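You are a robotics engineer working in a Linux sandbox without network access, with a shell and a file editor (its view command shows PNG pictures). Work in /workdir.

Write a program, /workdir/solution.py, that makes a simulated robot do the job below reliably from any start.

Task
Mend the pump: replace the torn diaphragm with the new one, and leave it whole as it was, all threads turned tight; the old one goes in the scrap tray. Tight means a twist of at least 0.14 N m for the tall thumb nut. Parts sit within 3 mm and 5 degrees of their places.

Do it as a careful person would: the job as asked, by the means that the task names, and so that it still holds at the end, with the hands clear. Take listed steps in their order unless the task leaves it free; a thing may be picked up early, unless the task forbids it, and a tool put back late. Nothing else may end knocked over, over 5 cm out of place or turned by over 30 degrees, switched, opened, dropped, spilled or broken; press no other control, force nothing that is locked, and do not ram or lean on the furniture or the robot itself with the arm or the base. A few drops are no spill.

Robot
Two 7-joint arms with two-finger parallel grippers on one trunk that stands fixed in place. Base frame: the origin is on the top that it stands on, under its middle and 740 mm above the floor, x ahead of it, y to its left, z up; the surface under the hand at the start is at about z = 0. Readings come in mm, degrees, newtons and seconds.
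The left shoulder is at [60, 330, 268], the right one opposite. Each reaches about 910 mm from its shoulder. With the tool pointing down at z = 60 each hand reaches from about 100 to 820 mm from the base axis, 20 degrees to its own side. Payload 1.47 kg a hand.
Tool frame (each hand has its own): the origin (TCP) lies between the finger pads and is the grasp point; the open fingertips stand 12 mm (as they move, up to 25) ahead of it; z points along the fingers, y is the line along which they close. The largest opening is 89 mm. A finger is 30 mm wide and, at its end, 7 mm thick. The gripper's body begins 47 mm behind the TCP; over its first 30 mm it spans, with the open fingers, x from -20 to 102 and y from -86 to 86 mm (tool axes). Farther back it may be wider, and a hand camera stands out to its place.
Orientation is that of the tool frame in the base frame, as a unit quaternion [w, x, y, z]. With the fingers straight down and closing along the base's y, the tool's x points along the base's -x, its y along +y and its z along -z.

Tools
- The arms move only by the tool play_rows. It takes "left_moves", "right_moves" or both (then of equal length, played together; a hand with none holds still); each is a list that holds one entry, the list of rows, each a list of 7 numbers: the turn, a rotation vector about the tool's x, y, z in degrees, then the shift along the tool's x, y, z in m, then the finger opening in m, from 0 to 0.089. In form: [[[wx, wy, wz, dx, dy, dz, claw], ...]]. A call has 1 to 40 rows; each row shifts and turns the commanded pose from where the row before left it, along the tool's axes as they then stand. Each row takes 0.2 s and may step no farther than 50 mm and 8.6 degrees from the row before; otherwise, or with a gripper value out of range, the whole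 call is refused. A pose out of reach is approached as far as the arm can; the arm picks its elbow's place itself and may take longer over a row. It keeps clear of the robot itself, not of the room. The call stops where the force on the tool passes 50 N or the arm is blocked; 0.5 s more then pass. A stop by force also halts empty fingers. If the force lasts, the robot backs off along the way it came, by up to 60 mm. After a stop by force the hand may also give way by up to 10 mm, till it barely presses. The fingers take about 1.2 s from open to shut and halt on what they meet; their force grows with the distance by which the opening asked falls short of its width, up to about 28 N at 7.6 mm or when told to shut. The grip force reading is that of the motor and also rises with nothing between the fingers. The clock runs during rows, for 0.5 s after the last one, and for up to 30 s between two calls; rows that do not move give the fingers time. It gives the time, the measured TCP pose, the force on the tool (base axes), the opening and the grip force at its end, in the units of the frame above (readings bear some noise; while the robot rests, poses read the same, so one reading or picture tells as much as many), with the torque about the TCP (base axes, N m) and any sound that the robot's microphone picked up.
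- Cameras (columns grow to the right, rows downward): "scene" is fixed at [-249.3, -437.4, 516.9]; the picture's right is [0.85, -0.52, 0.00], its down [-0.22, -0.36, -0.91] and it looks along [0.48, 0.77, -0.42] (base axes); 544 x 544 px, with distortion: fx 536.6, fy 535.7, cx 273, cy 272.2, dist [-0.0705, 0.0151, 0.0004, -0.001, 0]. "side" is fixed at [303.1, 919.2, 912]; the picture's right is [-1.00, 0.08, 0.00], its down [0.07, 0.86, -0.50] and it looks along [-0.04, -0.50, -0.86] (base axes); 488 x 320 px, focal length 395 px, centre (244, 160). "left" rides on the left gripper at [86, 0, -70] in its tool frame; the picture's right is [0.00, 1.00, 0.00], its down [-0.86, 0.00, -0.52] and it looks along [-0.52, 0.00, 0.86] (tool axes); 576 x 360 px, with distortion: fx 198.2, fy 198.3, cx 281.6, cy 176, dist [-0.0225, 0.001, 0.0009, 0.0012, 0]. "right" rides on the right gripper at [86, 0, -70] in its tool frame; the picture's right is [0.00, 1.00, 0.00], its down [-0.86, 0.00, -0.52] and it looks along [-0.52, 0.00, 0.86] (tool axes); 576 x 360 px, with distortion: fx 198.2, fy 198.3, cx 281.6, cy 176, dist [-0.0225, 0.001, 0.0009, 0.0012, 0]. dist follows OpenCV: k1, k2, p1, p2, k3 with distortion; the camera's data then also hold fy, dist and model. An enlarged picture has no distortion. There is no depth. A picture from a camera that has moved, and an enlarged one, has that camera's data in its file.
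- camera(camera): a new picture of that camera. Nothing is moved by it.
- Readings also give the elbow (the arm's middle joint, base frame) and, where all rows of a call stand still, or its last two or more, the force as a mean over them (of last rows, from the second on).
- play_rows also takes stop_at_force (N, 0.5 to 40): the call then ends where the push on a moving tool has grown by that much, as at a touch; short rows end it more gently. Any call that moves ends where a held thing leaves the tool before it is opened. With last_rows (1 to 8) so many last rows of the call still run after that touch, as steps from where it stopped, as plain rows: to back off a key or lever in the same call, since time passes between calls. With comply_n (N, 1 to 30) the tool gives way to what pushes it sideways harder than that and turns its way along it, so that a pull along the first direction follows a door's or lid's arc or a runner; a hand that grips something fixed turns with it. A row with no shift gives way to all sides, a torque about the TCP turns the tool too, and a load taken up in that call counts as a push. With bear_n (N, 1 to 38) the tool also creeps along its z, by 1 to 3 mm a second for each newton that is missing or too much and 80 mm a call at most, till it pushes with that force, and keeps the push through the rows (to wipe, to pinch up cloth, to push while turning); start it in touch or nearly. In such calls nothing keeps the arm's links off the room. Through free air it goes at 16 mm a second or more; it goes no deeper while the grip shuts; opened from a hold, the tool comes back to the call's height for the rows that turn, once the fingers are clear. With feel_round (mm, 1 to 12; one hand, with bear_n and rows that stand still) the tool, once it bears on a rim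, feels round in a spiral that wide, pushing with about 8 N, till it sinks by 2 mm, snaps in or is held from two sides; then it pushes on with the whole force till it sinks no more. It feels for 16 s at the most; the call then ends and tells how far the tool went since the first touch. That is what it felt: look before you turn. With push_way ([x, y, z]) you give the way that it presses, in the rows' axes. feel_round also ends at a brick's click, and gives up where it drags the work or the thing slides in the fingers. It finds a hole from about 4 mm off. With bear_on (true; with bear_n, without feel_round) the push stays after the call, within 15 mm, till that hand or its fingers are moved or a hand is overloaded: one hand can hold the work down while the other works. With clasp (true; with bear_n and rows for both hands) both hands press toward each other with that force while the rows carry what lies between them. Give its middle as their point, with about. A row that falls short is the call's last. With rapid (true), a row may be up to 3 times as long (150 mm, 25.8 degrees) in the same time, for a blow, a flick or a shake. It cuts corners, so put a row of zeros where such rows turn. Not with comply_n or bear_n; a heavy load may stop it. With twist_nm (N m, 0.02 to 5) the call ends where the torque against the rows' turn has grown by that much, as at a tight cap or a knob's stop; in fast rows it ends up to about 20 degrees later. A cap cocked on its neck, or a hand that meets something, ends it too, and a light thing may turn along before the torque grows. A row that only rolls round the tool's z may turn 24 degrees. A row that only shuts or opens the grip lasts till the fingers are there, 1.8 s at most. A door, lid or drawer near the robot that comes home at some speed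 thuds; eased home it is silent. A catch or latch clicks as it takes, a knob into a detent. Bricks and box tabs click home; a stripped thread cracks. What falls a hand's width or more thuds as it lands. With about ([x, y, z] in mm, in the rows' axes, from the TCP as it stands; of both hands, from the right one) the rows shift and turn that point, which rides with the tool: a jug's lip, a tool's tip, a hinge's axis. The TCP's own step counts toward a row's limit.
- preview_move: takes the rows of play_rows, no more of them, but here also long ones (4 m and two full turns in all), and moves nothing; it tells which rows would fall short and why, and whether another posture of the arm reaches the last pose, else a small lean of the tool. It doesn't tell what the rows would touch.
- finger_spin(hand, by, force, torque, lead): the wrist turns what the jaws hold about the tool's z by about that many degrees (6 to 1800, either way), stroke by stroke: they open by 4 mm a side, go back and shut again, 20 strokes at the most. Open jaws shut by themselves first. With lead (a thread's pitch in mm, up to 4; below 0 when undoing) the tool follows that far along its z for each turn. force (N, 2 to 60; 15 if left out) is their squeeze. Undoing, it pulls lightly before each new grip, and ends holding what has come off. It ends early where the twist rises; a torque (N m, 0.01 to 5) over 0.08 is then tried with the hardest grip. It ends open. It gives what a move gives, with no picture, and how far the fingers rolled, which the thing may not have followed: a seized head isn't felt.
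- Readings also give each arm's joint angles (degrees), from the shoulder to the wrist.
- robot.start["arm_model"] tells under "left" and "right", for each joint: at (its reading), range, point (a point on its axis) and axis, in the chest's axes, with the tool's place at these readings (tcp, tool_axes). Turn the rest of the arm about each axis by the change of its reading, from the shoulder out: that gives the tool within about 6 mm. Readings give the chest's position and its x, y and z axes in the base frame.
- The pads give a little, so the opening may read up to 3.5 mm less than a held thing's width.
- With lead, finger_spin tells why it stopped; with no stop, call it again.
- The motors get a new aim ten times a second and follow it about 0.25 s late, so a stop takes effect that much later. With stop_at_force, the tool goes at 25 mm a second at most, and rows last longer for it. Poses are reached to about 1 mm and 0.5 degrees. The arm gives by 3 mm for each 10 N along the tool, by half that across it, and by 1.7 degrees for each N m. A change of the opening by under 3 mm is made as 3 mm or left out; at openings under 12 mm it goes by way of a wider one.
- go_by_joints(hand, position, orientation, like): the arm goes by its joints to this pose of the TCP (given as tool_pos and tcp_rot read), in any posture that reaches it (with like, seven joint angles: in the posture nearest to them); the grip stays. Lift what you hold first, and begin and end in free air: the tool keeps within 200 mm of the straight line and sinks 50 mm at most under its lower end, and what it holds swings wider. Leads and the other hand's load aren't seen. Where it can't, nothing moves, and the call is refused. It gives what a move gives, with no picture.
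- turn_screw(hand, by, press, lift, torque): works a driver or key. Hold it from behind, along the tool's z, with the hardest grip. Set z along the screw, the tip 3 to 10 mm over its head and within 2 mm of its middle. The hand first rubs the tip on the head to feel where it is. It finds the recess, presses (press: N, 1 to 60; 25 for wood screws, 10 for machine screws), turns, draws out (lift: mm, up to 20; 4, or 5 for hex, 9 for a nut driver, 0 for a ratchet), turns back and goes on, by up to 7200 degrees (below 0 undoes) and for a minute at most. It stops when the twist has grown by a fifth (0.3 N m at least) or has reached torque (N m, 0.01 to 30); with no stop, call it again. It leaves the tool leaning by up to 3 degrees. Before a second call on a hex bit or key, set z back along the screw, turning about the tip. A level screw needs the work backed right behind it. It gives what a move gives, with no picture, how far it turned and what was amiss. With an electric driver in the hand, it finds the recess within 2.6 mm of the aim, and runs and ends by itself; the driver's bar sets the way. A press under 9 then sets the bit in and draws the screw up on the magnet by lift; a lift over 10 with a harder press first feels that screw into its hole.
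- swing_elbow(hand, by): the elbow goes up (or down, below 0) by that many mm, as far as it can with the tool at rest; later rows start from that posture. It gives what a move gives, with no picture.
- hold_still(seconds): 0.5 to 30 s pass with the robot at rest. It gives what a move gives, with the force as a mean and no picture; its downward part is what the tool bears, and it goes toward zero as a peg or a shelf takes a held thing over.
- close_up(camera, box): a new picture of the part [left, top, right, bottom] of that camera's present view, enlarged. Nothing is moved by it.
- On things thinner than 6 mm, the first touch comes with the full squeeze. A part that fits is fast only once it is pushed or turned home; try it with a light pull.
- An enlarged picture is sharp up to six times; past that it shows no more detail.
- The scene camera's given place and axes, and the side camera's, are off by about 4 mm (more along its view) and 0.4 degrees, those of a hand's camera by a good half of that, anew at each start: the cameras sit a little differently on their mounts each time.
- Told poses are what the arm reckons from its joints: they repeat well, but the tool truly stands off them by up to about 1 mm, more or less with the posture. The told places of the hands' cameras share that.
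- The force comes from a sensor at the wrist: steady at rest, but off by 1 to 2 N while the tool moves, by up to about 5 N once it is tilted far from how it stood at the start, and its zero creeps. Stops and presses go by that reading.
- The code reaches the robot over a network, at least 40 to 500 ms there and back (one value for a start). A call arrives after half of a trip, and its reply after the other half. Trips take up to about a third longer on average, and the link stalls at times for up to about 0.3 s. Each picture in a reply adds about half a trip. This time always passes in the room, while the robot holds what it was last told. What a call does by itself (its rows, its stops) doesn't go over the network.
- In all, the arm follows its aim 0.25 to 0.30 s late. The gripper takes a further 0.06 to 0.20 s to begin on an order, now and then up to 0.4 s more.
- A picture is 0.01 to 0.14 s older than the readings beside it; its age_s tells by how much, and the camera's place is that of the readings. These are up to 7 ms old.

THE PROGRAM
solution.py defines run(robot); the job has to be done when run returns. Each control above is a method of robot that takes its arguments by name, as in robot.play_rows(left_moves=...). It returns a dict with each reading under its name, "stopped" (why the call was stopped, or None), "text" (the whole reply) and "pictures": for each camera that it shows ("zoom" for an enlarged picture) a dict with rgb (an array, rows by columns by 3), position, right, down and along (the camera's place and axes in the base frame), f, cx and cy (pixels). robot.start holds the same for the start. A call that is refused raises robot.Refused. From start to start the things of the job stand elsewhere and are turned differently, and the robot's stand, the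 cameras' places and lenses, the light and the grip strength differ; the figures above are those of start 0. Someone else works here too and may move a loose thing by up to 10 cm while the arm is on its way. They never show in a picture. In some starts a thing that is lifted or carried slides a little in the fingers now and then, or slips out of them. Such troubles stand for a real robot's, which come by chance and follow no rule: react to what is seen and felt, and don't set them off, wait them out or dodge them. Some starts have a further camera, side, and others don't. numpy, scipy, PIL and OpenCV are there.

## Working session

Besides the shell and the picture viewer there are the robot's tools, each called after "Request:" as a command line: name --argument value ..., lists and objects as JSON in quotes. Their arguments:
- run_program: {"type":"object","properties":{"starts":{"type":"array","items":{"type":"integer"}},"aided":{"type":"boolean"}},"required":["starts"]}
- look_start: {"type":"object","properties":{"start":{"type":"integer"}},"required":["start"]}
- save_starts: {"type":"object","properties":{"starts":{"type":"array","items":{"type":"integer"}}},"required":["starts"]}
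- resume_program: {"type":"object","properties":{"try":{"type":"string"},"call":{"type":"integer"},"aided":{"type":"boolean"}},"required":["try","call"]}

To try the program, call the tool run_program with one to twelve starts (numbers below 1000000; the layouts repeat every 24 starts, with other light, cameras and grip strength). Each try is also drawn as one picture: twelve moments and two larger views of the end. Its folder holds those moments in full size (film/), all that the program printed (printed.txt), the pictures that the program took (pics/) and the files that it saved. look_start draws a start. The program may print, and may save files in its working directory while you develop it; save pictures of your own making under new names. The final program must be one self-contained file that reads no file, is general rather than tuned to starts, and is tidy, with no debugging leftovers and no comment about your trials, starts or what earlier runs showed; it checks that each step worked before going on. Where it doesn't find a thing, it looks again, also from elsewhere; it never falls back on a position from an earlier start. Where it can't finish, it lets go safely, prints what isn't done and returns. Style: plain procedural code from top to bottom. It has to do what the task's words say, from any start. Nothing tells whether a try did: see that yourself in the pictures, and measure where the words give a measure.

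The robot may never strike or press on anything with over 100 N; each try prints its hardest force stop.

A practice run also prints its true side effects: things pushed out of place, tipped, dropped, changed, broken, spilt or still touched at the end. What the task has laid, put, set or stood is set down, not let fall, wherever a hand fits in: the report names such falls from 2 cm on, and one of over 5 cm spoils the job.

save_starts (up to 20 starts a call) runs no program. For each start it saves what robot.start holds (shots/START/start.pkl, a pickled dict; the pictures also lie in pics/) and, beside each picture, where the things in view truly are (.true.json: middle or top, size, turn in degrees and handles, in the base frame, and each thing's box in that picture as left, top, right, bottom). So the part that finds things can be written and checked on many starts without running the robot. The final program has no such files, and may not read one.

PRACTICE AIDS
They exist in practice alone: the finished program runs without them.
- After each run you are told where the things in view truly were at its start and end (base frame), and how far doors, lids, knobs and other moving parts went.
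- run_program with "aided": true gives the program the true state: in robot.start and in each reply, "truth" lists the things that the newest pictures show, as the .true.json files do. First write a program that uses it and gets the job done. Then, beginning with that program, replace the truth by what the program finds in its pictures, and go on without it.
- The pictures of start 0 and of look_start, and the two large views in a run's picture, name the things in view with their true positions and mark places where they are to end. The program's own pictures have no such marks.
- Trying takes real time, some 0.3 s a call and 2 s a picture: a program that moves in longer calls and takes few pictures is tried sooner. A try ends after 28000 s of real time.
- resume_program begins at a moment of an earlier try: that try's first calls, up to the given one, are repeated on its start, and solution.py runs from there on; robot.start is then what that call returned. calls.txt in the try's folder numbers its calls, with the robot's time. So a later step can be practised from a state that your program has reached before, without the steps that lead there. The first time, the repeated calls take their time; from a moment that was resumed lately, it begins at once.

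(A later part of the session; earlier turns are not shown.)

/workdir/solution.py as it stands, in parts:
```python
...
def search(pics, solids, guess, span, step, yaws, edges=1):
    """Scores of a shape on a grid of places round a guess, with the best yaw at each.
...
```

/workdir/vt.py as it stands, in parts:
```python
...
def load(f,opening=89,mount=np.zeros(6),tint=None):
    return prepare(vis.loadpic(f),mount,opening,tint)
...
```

```bash
cd /workdir && md5sum solution.py && tail -42 runs/042_start3330/calls.txt | awk '{printf "%s:%s:%s ", $1,$2,$4}'; echo; python3 - <<'E'
import glob, json, re, numpy as np
for s, k in ((3330, 18), (3323, 20), (3326, 28)):
    fs = sorted(glob.glob(f'/workdir/runs/042_start{s}/pics/*_zoom.json'), key=lambda f: int(re.search(r'/(\d+)_zoom', f)[1]))
    print(s, len(fs), ' '.join(f"{f[-13:-10]}:{np.round(json.load(open(f))['position']).astype(int).tolist()}".replace(' ', '') for f in fs[k:k + 26]))
E
ls runs/042_start3330/film
```

```text
f837549a45e74129c82ae579f1ee4b51  solution.py
287:650.9:play_rows 288:652.0:go_by_joints 289:652.9:go_by_joints 290:653.9:go_by_joints 291:654.7:close_up 292:656.0:play_rows 293:658.5:play_rows 294:660.0:play_rows 295:661.6:play_rows 296:662.6:go_by_joints 297:663.5:go_by_joints 298:664.4:go_by_joints 299:665.4:go_by_joints 300:667.2:preview_move 301:671.0:play_rows 302:673.5:preview_move 303:676.4:play_rows 304:677.5:go_by_joints 305:678.5:go_by_joints 306:679.5:go_by_joints 307:680.5:go_by_joints 308:681.8:go_by_joints 309:682.8:go_by_joints 310:683.7:go_by_joints 311:684.5:preview_move 312:687.0:play_rows 313:687.2:close_up 314:688.8:play_rows 315:693.1:play_rows 316:699.8:play_rows 317:701.1:play_rows 318:702.9:play_rows 319:704.0:play_rows 320:705.0:go_by_joints 321:708.6:go_by_joints 322:709.7:preview_move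 323:711.2:go_by_joints 324:712.4:go_by_joints 325:713.8:go_by_joints 326:715.0:go_by_joints 327:715.5:preview_move 328:719.8:play_rows 
3330 25 285:[253,302,287] 298:[450,629,168] 308:[267,169,254] 317:[373,598,143] 322:[373,599,144] 342:[-266,-37,157] 376:[267,168,256]
3323 49 271:[293,352,461] 276:[277,204,288] 290:[362,487,173] 299:[295,161,273] 310:[470,690,160] 315:[470,690,161] 327:[-153,38,174] 336:[-26,89,250] 340:[-99,77,174] 349:[-74,109,250] 354:[-126,139,174] 362:[-88,140,252] 366:[-123,162,175] 375:[-88,141,251] 380:[-140,141,139] 388:[-89,126,251] 393:[-137,114,139] 402:[-88,122,251] 406:[-128,139,175] 414:[-89,139,251] 418:[-138,168,139] 427:[-90,144,251] 432:[-141,142,139] 440:[-88,126,250] 445:[-137,115,139] 453:[-88,125,251]
3326 109 371:[478,-77,172] 378:[190,-48,294] 379:[190,-48,294] 390:[370,-52,153] 397:[296,20,284] 398:[296,20,284] 407:[253,-34,281] 440:[252,-207,152] 447:[168,-18,284] 448:[168,-18,284] 456:[181,-16,281] 492:[198,-6,301] 493:[198,-6,301] 496:[132,17,302] 497:[132,17,302] 500:[209,62,301] 501:[209,62,301] 506:[194,81,291] 509:[160,20,290] 515:[106,64,290] 520:[159,33,250] 527:[283,-2,251] 533:[6,142,251] 536:[290,197,251] 541:[235,77,461] 542:[235,77,461]
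00_0s.png
01_23s.png
02_59s.png
03_91s.png
04_117s.png
05_152s.png
06_220s.png
07_285s.png
08_360s.png
09_454s.png
10_634s.png
11_720s.png
```

View /workdir/runs/042_start3330/film.png

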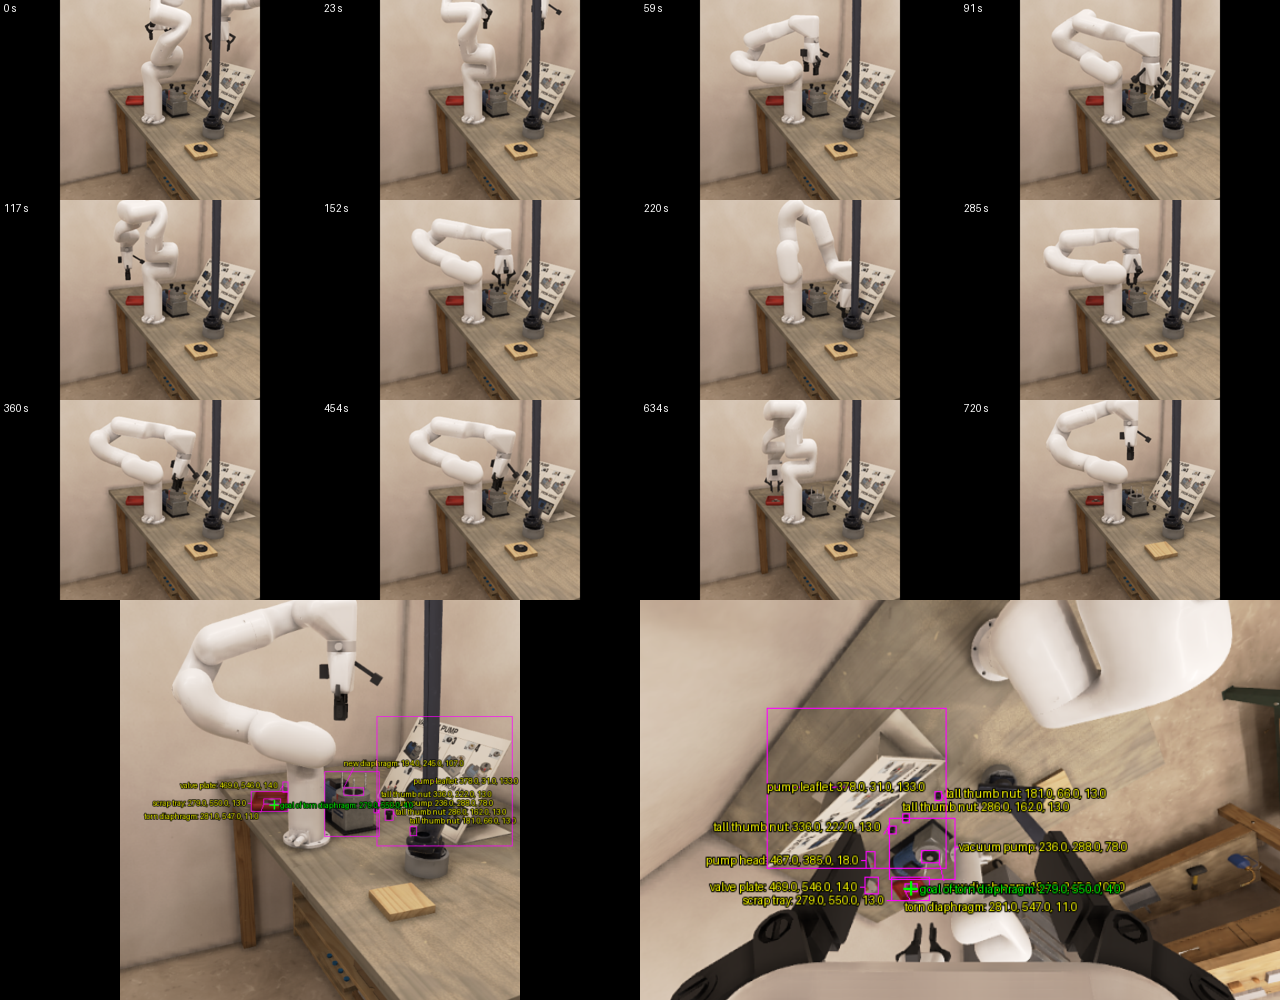

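```bash
cd /workdir; wc -l src/*.py; cat src/c_motion.py
```

```text
  151 src/a_shapes.py
  317 src/b_vision.py
  361 src/c_motion.py
  748 src/d_job.py
   85 src/z_debug.py
 1662 total


# ---------------------------------------------------------------- moving

BASES = {"left": np.array([60, 330]), "right": np.array([60, -330])}
TRUNK = [disc(45, 0, 60, None, (-30, 0)), block(120, 50, 0, 125, None, (-10, 0)),
         *[disc(26, z, z + 60, None, (14 - 0.21 * z, 0)) for z in range(120, 780, 60)],
         *[disc(radius, 0, top, None, at) for at in BASES.values() for radius, top in ((66, 15), (40, 330))]]
FINGER_TIP = 24
SHORT = "fell short"


class Unfinished(Exception):
    """A step that can't be done."""


def call(bot, tool, **arguments):
    """Use a tool of the robot, keep its readings, and notice if the load has left the jaws."""
    reply = getattr(bot.robot, tool)(**arguments)
    if "left_tool_pos" in reply:
        before, bot.reply = reading(bot, "tool_pos"), reply
        if bot.held and reading(bot, "gripper_width") < 0.6 * PARTS[bot.held].width:
            place = reading(bot, "tool_pos") if reply.get("stopped") else before
            bot.at[bot.held] = np.array([*place[:2], 0, 0])
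            bot.astray.add(bot.held)
            bot.fallen.add(bot.held)
            bot.held = None
    return reply


def reading(bot, name):
    return np.array(bot.reply[f"{bot.hand}_{name}"], float)


def measured(bot):
    return reading(bot, "tool_pos"), Rotation.from_quat(np.roll(reading(bot, "tcp_rot"), -1)).as_matrix()


def tool_axes(pose):
    return spin(pose[3]) @ Rotation.from_euler("y", pose[4], degrees=True).as_matrix() @ np.diag([1, -1, -1])


def here(bot):
    place, axes = bot.aim
    return np.array([*place, bearing(axes[:, 1]) + 90, np.degrees(np.arctan2(-axes[2, 0], -axes[2, 2]))])


def downward(bot):
    """Straight down in the tool's axes, taking the hand's lean to the nearest step of 4 degrees."""
    upright, leaning = unit(4 * np.round(here(bot)[4] / 4))
    return np.array([leaning, 0, upright])


def above(pose, height):
    return pose + np.array([0, 0, height, 0, 0])


def after_row(aim, row):
    return aim[0] + aim[1] @ row[3:6] * 1000, aim[1] @ Rotation.from_rotvec(row[:3], degrees=True).as_matrix()


def rows_through(bot, poses):
    rows, aim = [], bot.aim
    for pose in poses:
        turn = Rotation.from_matrix(aim[1].T @ tool_axes(pose)).as_rotvec(degrees=True)
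        shift = aim[1].T @ (pose[:3] - aim[0]) / 1000
        rows.append([*turn.round(1).tolist(), *shift.round(4).tolist(), bot.opening / 1000])
        aim = after_row(aim, rows[-1])
    return rows


def play(bot, rows, **options):
    """Play rows and keep track of the commanded pose. Gives the reason if they were stopped or fell short."""
    for first in range(0, len(rows), 40):
        stopped = call(bot, "play_rows", **{f"{bot.hand}_moves": [rows[first:first + 40]]}, **options)["stopped"]
        for row in rows[first:first + 40]:
            bot.aim = after_row(bot.aim, row)
        place, axes = measured(bot)
        off = Rotation.from_matrix(axes.T @ bot.aim[1]).magnitude()
        if stopped or np.linalg.norm(place - bot.aim[0]) > 4 or off > np.radians(2):
            bot.aim = place, axes
            return stopped or SHORT
    return None


def set_jaws(bot, opening):
    if opening != bot.opening:
        bot.opening = opening
        play(bot, [[0] * 6 + [opening / 1000]])


def effort(poses, step):
    """The rows needed from the first pose to each of the others."""
    change = np.diff(poses, axis=0)
    rows = np.maximum(np.linalg.norm(change[:, :3], axis=1) / step, np.linalg.norm(change[:, 3:], axis=1) / 7.8)
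    return np.concatenate([[0], np.cumsum(rows + 1e-6)])


def paced(poses, step):
    rows = effort(poses, step)
    times = np.linspace(0, rows[-1], int(rows[-1]) + 2)[1:]
    return list(np.array([np.interp(times, rows, column) for column in np.transpose(poses)]).T)


def move(bot, pose, step=25, **options):
    start = here(bot)
    start[3] = pose[3] + wrap(start[3] - pose[3])
    return play(bot, rows_through(bot, paced([start, pose], step)), **options)


def lower(bot, pose, force=4):
    """Go straight to a pose over or under the hand, slowly, up to a touch. Gives the height reached."""
    stopped = move(bot, pose, 4, stop_at_force=force)
    height = reading(bot, "tool_pos")[2]
    if stopped and "row's line" in stopped:
        bot.aim = np.array([*pose[:2], height]), tool_axes(pose)
    return height


def by_joints(bot, goal, share=1):
    """Go by the joints to a polar pose, with the arm that share of the way toward one upright plane."""
    pose, side, now = unpolar(bot, goal), 1 if bot.hand == "left" else -1, reading(bot, "joint angles")
    flat = now * [0, 1, 0, 1, 0, 1, 0] + side * np.array([-goal[0], 0, 0, 0, 0, 0, goal[3]])
    try:
        call(bot, "go_by_joints", hand=bot.hand, position=pose[:3].tolist(), like=(now + share * (flat - now)).tolist(),
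             orientation=np.roll(Rotation.from_matrix(tool_axes(pose)).as_quat(), 1).tolist())
    except bot.robot.Refused:
        return False
    bot.aim = measured(bot)
    return True


def straighten(bot, slack=20):
    """Rows let the elbow drift to the side and stops blur the aim: set both right, with the tool in its place."""
    pose, drift = polar_here(bot), abs(reading(bot, "joint angles")[2])
    amiss = drift > slack or np.linalg.norm(reading(bot, "tool_pos") - bot.aim[0]) > 1.6
    for left in range(int(drift / 20) + amiss, 0, -1):
        by_joints(bot, pose, 1 / left)


def in_reach(bot, poses):
    """How many of the poses the arm gets through from its posture, and whether any posture reaches the last."""
    picks = np.unique(np.linspace(0, len(poses) - 1, 40).round().astype(int))
    text = call(bot, "preview_move", **{f"{bot.hand}_moves": [rows_through(bot, np.array(poses)[picks])]})["text"]
    short = re.search(r"short.*?row (\d+)", text, re.S)
    return np.append(0, picks + 1)[int(short[1]) - 1] if short else len(poses), "no clear posture" not in text


def polar(bot, poses):
    """Hand poses as [bearing, distance, z, roll, lean] about the arm's base; at no roll the camera is outermost."""
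    offset = poses[..., :2] - BASES[bot.hand]
    return np.stack([bearing(offset), np.linalg.norm(offset, axis=-1), poses[..., 2],
                     wrap(poses[..., 3] - bearing(offset)), poses[..., 4]], -1)


def unpolar(bot, poses):
    xy = BASES[bot.hand] + poses[..., 1:2] * unit(poses[..., 0])
    return np.concatenate([xy, poses[..., 2:3], poses[..., :1] + poses[..., 3:4], poses[..., 4:]], -1)


def polar_here(bot):
    now = polar(bot, here(bot))
    wrist = reading(bot, "joint angles")[6] * (1 if bot.hand == "left" else -1)
    now[3] = wrist + wrap(now[3] - wrist)
    return now


def pinch(point, yaw, lean=0):
    """The hand's pose with the TCP at a point; when leaning, with the fingertips where they would be without."""
    upright, leaning = unit(lean)
    height = point[2] + FINGER_TIP * (upright - 1) + 10 * abs(leaning)
    return np.array([*(point[:2] + FINGER_TIP * leaning * unit(yaw)), height, yaw, lean])


def rolled(bot, point, lean=0, rolls=range(-150, 151, 15)):
    return [pinch(point, bearing(point[:2] - BASES[bot.hand]) + roll, lean) for roll in rolls]


def most_slide(part):
    """How far a part can slide down in the jaws before they lose it."""
    return part.shape[-1].high + FINGER_TIP - part.grip


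def hand_balls(bot):
    """Balls [x, y, z, radius] round the hand and its load, wherever that may have slid, with z up from the TCP."""
    half = (PARTS[bot.held].width if bot.held else bot.opening) / 2
    balls = [(x, side * y, z, radius) for side in (-1, 1) for x, y, z, radius in (
        *[(x, half + 3.5, -19, 5) for x in (-10, 0, 10)], (-7, half + 8, 2, 10), (7, half + 8, 2, 10),
        (0, half + 10, 25, 18), (0, half + 22, 52, 22), (0, 25, 100, 45), (0, 25, 150, 45), (78, 18, 76, 30))]
    balls += [(-35, 0, 115, 35), (45, 0, 130, 40), (0, 0, 205, 48), (0, 0, 260, 52), (0, 0, 300, 48)]
    if bot.held:
        part = PARTS[bot.held]
        reach = max(s.radius for s in part.shape) - 10
        spots = [*(reach * unit(np.arange(0, 360, 30 if reach > 5 else 360))),
                 *[(spin(-bot.held_yaw) @ [s.x, s.y, 0])[:2] for s in part.shape if np.hypot(s.x, s.y) > reach + 10]]
        balls += [(*spot, 10 - depth, 10) for spot in spots for depth in (part.grip, part.grip + most_slide(part))]
    return np.array(balls, float)


def forearm(bot, poses):
    """Points from the elbow to the wrist of an arm in one upright plane, and whether its joints allow that."""
    flange = poses[..., :2] + 247 * unit(poses[..., 4])[..., 1:] * unit(poses[..., 3]) - BASES[bot.hand]
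    tilt = poses[..., 4] * unit(poses[..., 3] - bearing(flange))[..., 0]
    wrist = np.stack([np.linalg.norm(flange, axis=-1), poses[..., 2] + 247 * unit(poses[..., 4])[..., 0] - 268], -1) \
        - 76 * unit(-tilt)
    stretch = np.linalg.norm(wrist, axis=-1)
    elbow = 298 * unit(bearing(wrist) + np.degrees(np.arccos(np.clip(
        (stretch ** 2 + 298 ** 2 - 351 ** 2) / (2 * 298 * stretch), -1, 1))))
    arm = elbow[..., None, :] + np.linspace(0, 1, 6)[:, None] * (wrist - elbow)[..., None, :]
    outward = unit(bearing(flange))[..., None, :]
    points = np.concatenate([BASES[bot.hand] + arm[..., :1] * outward, arm[..., 1:] + 268], -1)
    return points, (139 < stretch) & (stretch < 635) & (bearing(wrist - elbow) + tilt > -168)


def on_table(bot, points):
    """How far points lie inside the table's edge."""
    return -side_gap(TABLE[0], to_local(bot.table, points))


def on_bare_table(bot, points):
    """How far points lie inside the table's edge and clear of the parts that have been put down on it."""
    loose = [name for name in PARTS if name not in bot.fitted and name != bot.held]
    gaps = [side_gap(SHAPES[name][0], points - bot.at[name][:3]) for name in loose]
    return np.min([on_table(bot, points), *gaps], 0)


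def to_walls(bot, points):
    """The room left to the walls that may stand at the table's back and ends."""
    along, across, _ = np.moveaxis(to_local(bot.table, points), -1, 0)
    return np.minimum(TABLE[0].half_x - np.abs(along), TABLE[0].half_y + across) - 50


def clearance(bot, poses, skip=()):
    """The least room that the hand, its load and the forearm have at each pose; below zero where out of reach."""
    x, y, z, radii = hand_balls(bot).T
    (cos, sin), (upright, leaning) = (np.moveaxis(unit(poses[..., k, None]), -1, 0) for k in (3, 4))
    x, z = x * upright + z * leaning, z * upright - x * leaning
    centres = poses[..., None, :3] + np.stack([x * cos - y * sin, x * sin + y * cos, z], -1)
    arm, allowed = forearm(bot, poses)
    other = "right" if bot.hand == "left" else "left"
    *at, height = bot.reply[f"{other}_tool_pos"]
    idle = [disc(70, 150, 1000, None, BASES[other]), disc(100, height - 20, 1000, None, at)]
    room = np.minimum((gap(TRUNK + idle, centres) - np.minimum(radii, np.maximum(radii - 10, 20))).min(-1),
                      gap(TRUNK[:-4] + idle, arm).min(-1) - 45)
    centres, radii = np.concatenate([centres, arm[..., 3:, :]], -2), np.append(radii, [55, 55, 60])
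    room = np.minimum(room, (centres[..., 2] - radii)[..., radii > 20].min(-1))
    room = np.minimum(room, (to_walls(bot, centres) - radii).min(-1))
    for name, pose in bot.at.items():
        if name not in skip and name != bot.held:
            room = np.minimum(room, (gap(SHAPES[name], to_local(pose, centres)) - radii).min(-1) - 5)
    return np.where(allowed, room, -100)


def best_heights(bot, track, start, goal):
    """The cheapest heights along a level track: few steps, room to spare, and a load kept low over bare table."""
    floor = 25 + (PARTS[bot.held].grip if bot.held else 30)
    levels = np.unique([start, goal, *np.arange(floor, 400, 30)])
    poses = np.repeat(track[:, None], len(levels), 1)
    poses[..., 2] = levels
    room = np.where(levels < floor, -100, clearance(bot, poses))
    for end, height in ((0, start), (-1, goal)):
        straight_up = (levels >= height) & (levels <= height + 60)
        room[end, straight_up] = np.maximum(room[end, straight_up], 1)
    toll = 2 * np.maximum(25 - room, 0) + 0.002 * levels
    if bot.held:
        toll += 0.2 * levels + 2 * np.maximum(60 - on_bare_table(bot, poses[..., :3]), 0)
    climb = np.abs(levels[:, None] - levels)
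    costs, steps = np.where(levels == start, 0, np.inf), []
    for free, price in zip(room > 0, toll):
        blocked = np.cumsum(~free)
        open_way = (blocked[:, None] == blocked) & free[:, None] & free
        fare = climb + 50 * (climb > 0) + np.maximum(price[:, None], price)
        total = costs[:, None] + np.where(open_way, fare, np.inf)
        steps.append(total.argmin(0))
        costs = total.min(0)
    chosen = [np.flatnonzero(levels == goal)[0]]
    for step in steps[::-1]:
        chosen.append(step[chosen[-1]])
    return costs[chosen[0]], levels[chosen[::-1]]


def routes(bot, goal):
    """Clear ways to a pose round the arm's base, the best first, each a list of level and upright legs."""
    start, end, found = polar_here(bot), polar(bot, goal), []
    share = np.array([0, *np.linspace(0, 1, 41), 1])
    detours = [(None, 1), *[(via, 0.3) for via in (185, 250, 330, 430)], *[(via, 0.025) for via in (165, 205, 260)]]
    for (distance, ramp), roll in itertools.product(detours, (None, -90, -40, 40, 90)):
        track = start + share[:, None] * (end - start)
        track[:, 2], track[1:-1, 4] = 0, max(start[4], end[4])
        for k, via, part in ((1, distance, ramp), (3, roll, 0.3)):
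            if via is not None:
                track[:, k] += np.minimum(np.minimum(share, 1 - share) / part, 1) * (via - track[:, k])
        track = unpolar(bot, track)
        length = 40 * effort(track, 40)[-1]
        if found and length > min(cost for cost, _ in found) + 150:
            continue
        track = np.array([track[0], *paced(track, 25)])
        cost, heights = best_heights(bot, track, start[2], end[2])
        legs = [[above(track[0], heights[0])]]
        for pose, old, new in zip(track, heights, heights[1:]):
            legs[-1].append(above(pose, old))
            if new != old:
                legs += [[above(pose, old), above(pose, new)], [above(pose, new)]]
        if cost < np.inf:
            found.append((cost + length, [leg for leg in legs if effort([leg[0], *leg], 1)[-1] > 0.05]))
    return [legs for _, legs in sorted(found, key=lambda route: route[0])]


def draw_in(bot):
    """If the trunk keeps the elbow swung aside, bring the hand a little nearer to its base. Gives whether it did."""
    inward = unpolar(bot, polar_here(bot) - [0, 45, 0, 0, 0])
    return abs(reading(bot, "joint angles")[2]) > 40 and clearance(bot, inward) > 0 and not move(bot, inward, 15)


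def advance(bot, goal, hover):
    """Go toward a pose over a goal: as far as the arm's posture allows, and no more than 45 degrees round the base.

    Gives "there", "on the way", "held up" or "no way". If the arm meets something, it backs off the way it came.
    """
    load = bot.held
    straighten(bot)
    for legs in routes(bot, above(goal, hover))[:4]:
        poses = [pose for leg in legs for pose in [*paced(leg, 32 if bot.held else 42), leg[-1]]]
        swing = np.abs(polar(bot, np.array([here(bot), *poses]))[1:, 0] - polar_here(bot)[0])
        stretch = np.sum(swing <= swing[-1] / np.ceil(swing[-1] / 45) + 4) if poses and swing[-1] > 45 else len(poses)
        reached, reachable = in_reach(bot, [*poses, above(goal, hover), goal])
        if reached == len(poses) + 2 or reachable and reached > 6:
            count = stretch if reached == len(poses) + 2 else min(stretch, reached - 3)
            stopped = play(bot, rows_through(bot, poses[:count]))
            if stopped not in (None, SHORT) and bot.held == load:
                passed = np.linalg.norm(np.delete(poses[:count] - here(bot), 3, 1), axis=1).argmin()
                for back in (2, 4):
                    move(bot, poses[max(passed - back, 0)])
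                return "no way"
            if stopped or count < stretch:
                return "held up"
            return "there" if count == len(poses) else "on the way"
        if not reachable:
            break
    return "held up" if draw_in(bot) else "no way"


def approach(bot, goals, hover=0, skip=(), prices=0, squeeze=False):
    """Go over the handiest of the goals that the hand can get down to, or just squeeze into. Gives it, or None."""
    goals = np.array(goals)
    room = np.minimum(clearance(bot, goals, skip) + 5 * squeeze, clearance(bot, above(goals, hover)))
    rolls = polar(bot, goals)[:, 3]
    costs = prices + 0.3 * np.abs(rolls - polar_here(bot)[3]) + np.maximum(np.abs(rolls) - 110, 0) \
        + 3 * np.maximum(25 - room, 0)
    costs[(room <= 0) | (np.abs(rolls) > 165)] = np.inf
    load, fails = bot.held, np.zeros(len(goals))
    while fails.sum() < 16 and costs.min() < np.inf and bot.held == load:
        best = costs.argmin()
        outcome = advance(bot, goals[best], hover)
        if outcome == "there":
            return goals[best]
        fails[best] += {"on the way": 0.05, "held up": 0.3, "no way": 1}[outcome]
        if fails[best] >= 1:
            costs[best] = np.inf
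            costs += 60 * (np.linalg.norm(goals[:, :3] - goals[best, :3], axis=1) < 80)
    return None
```

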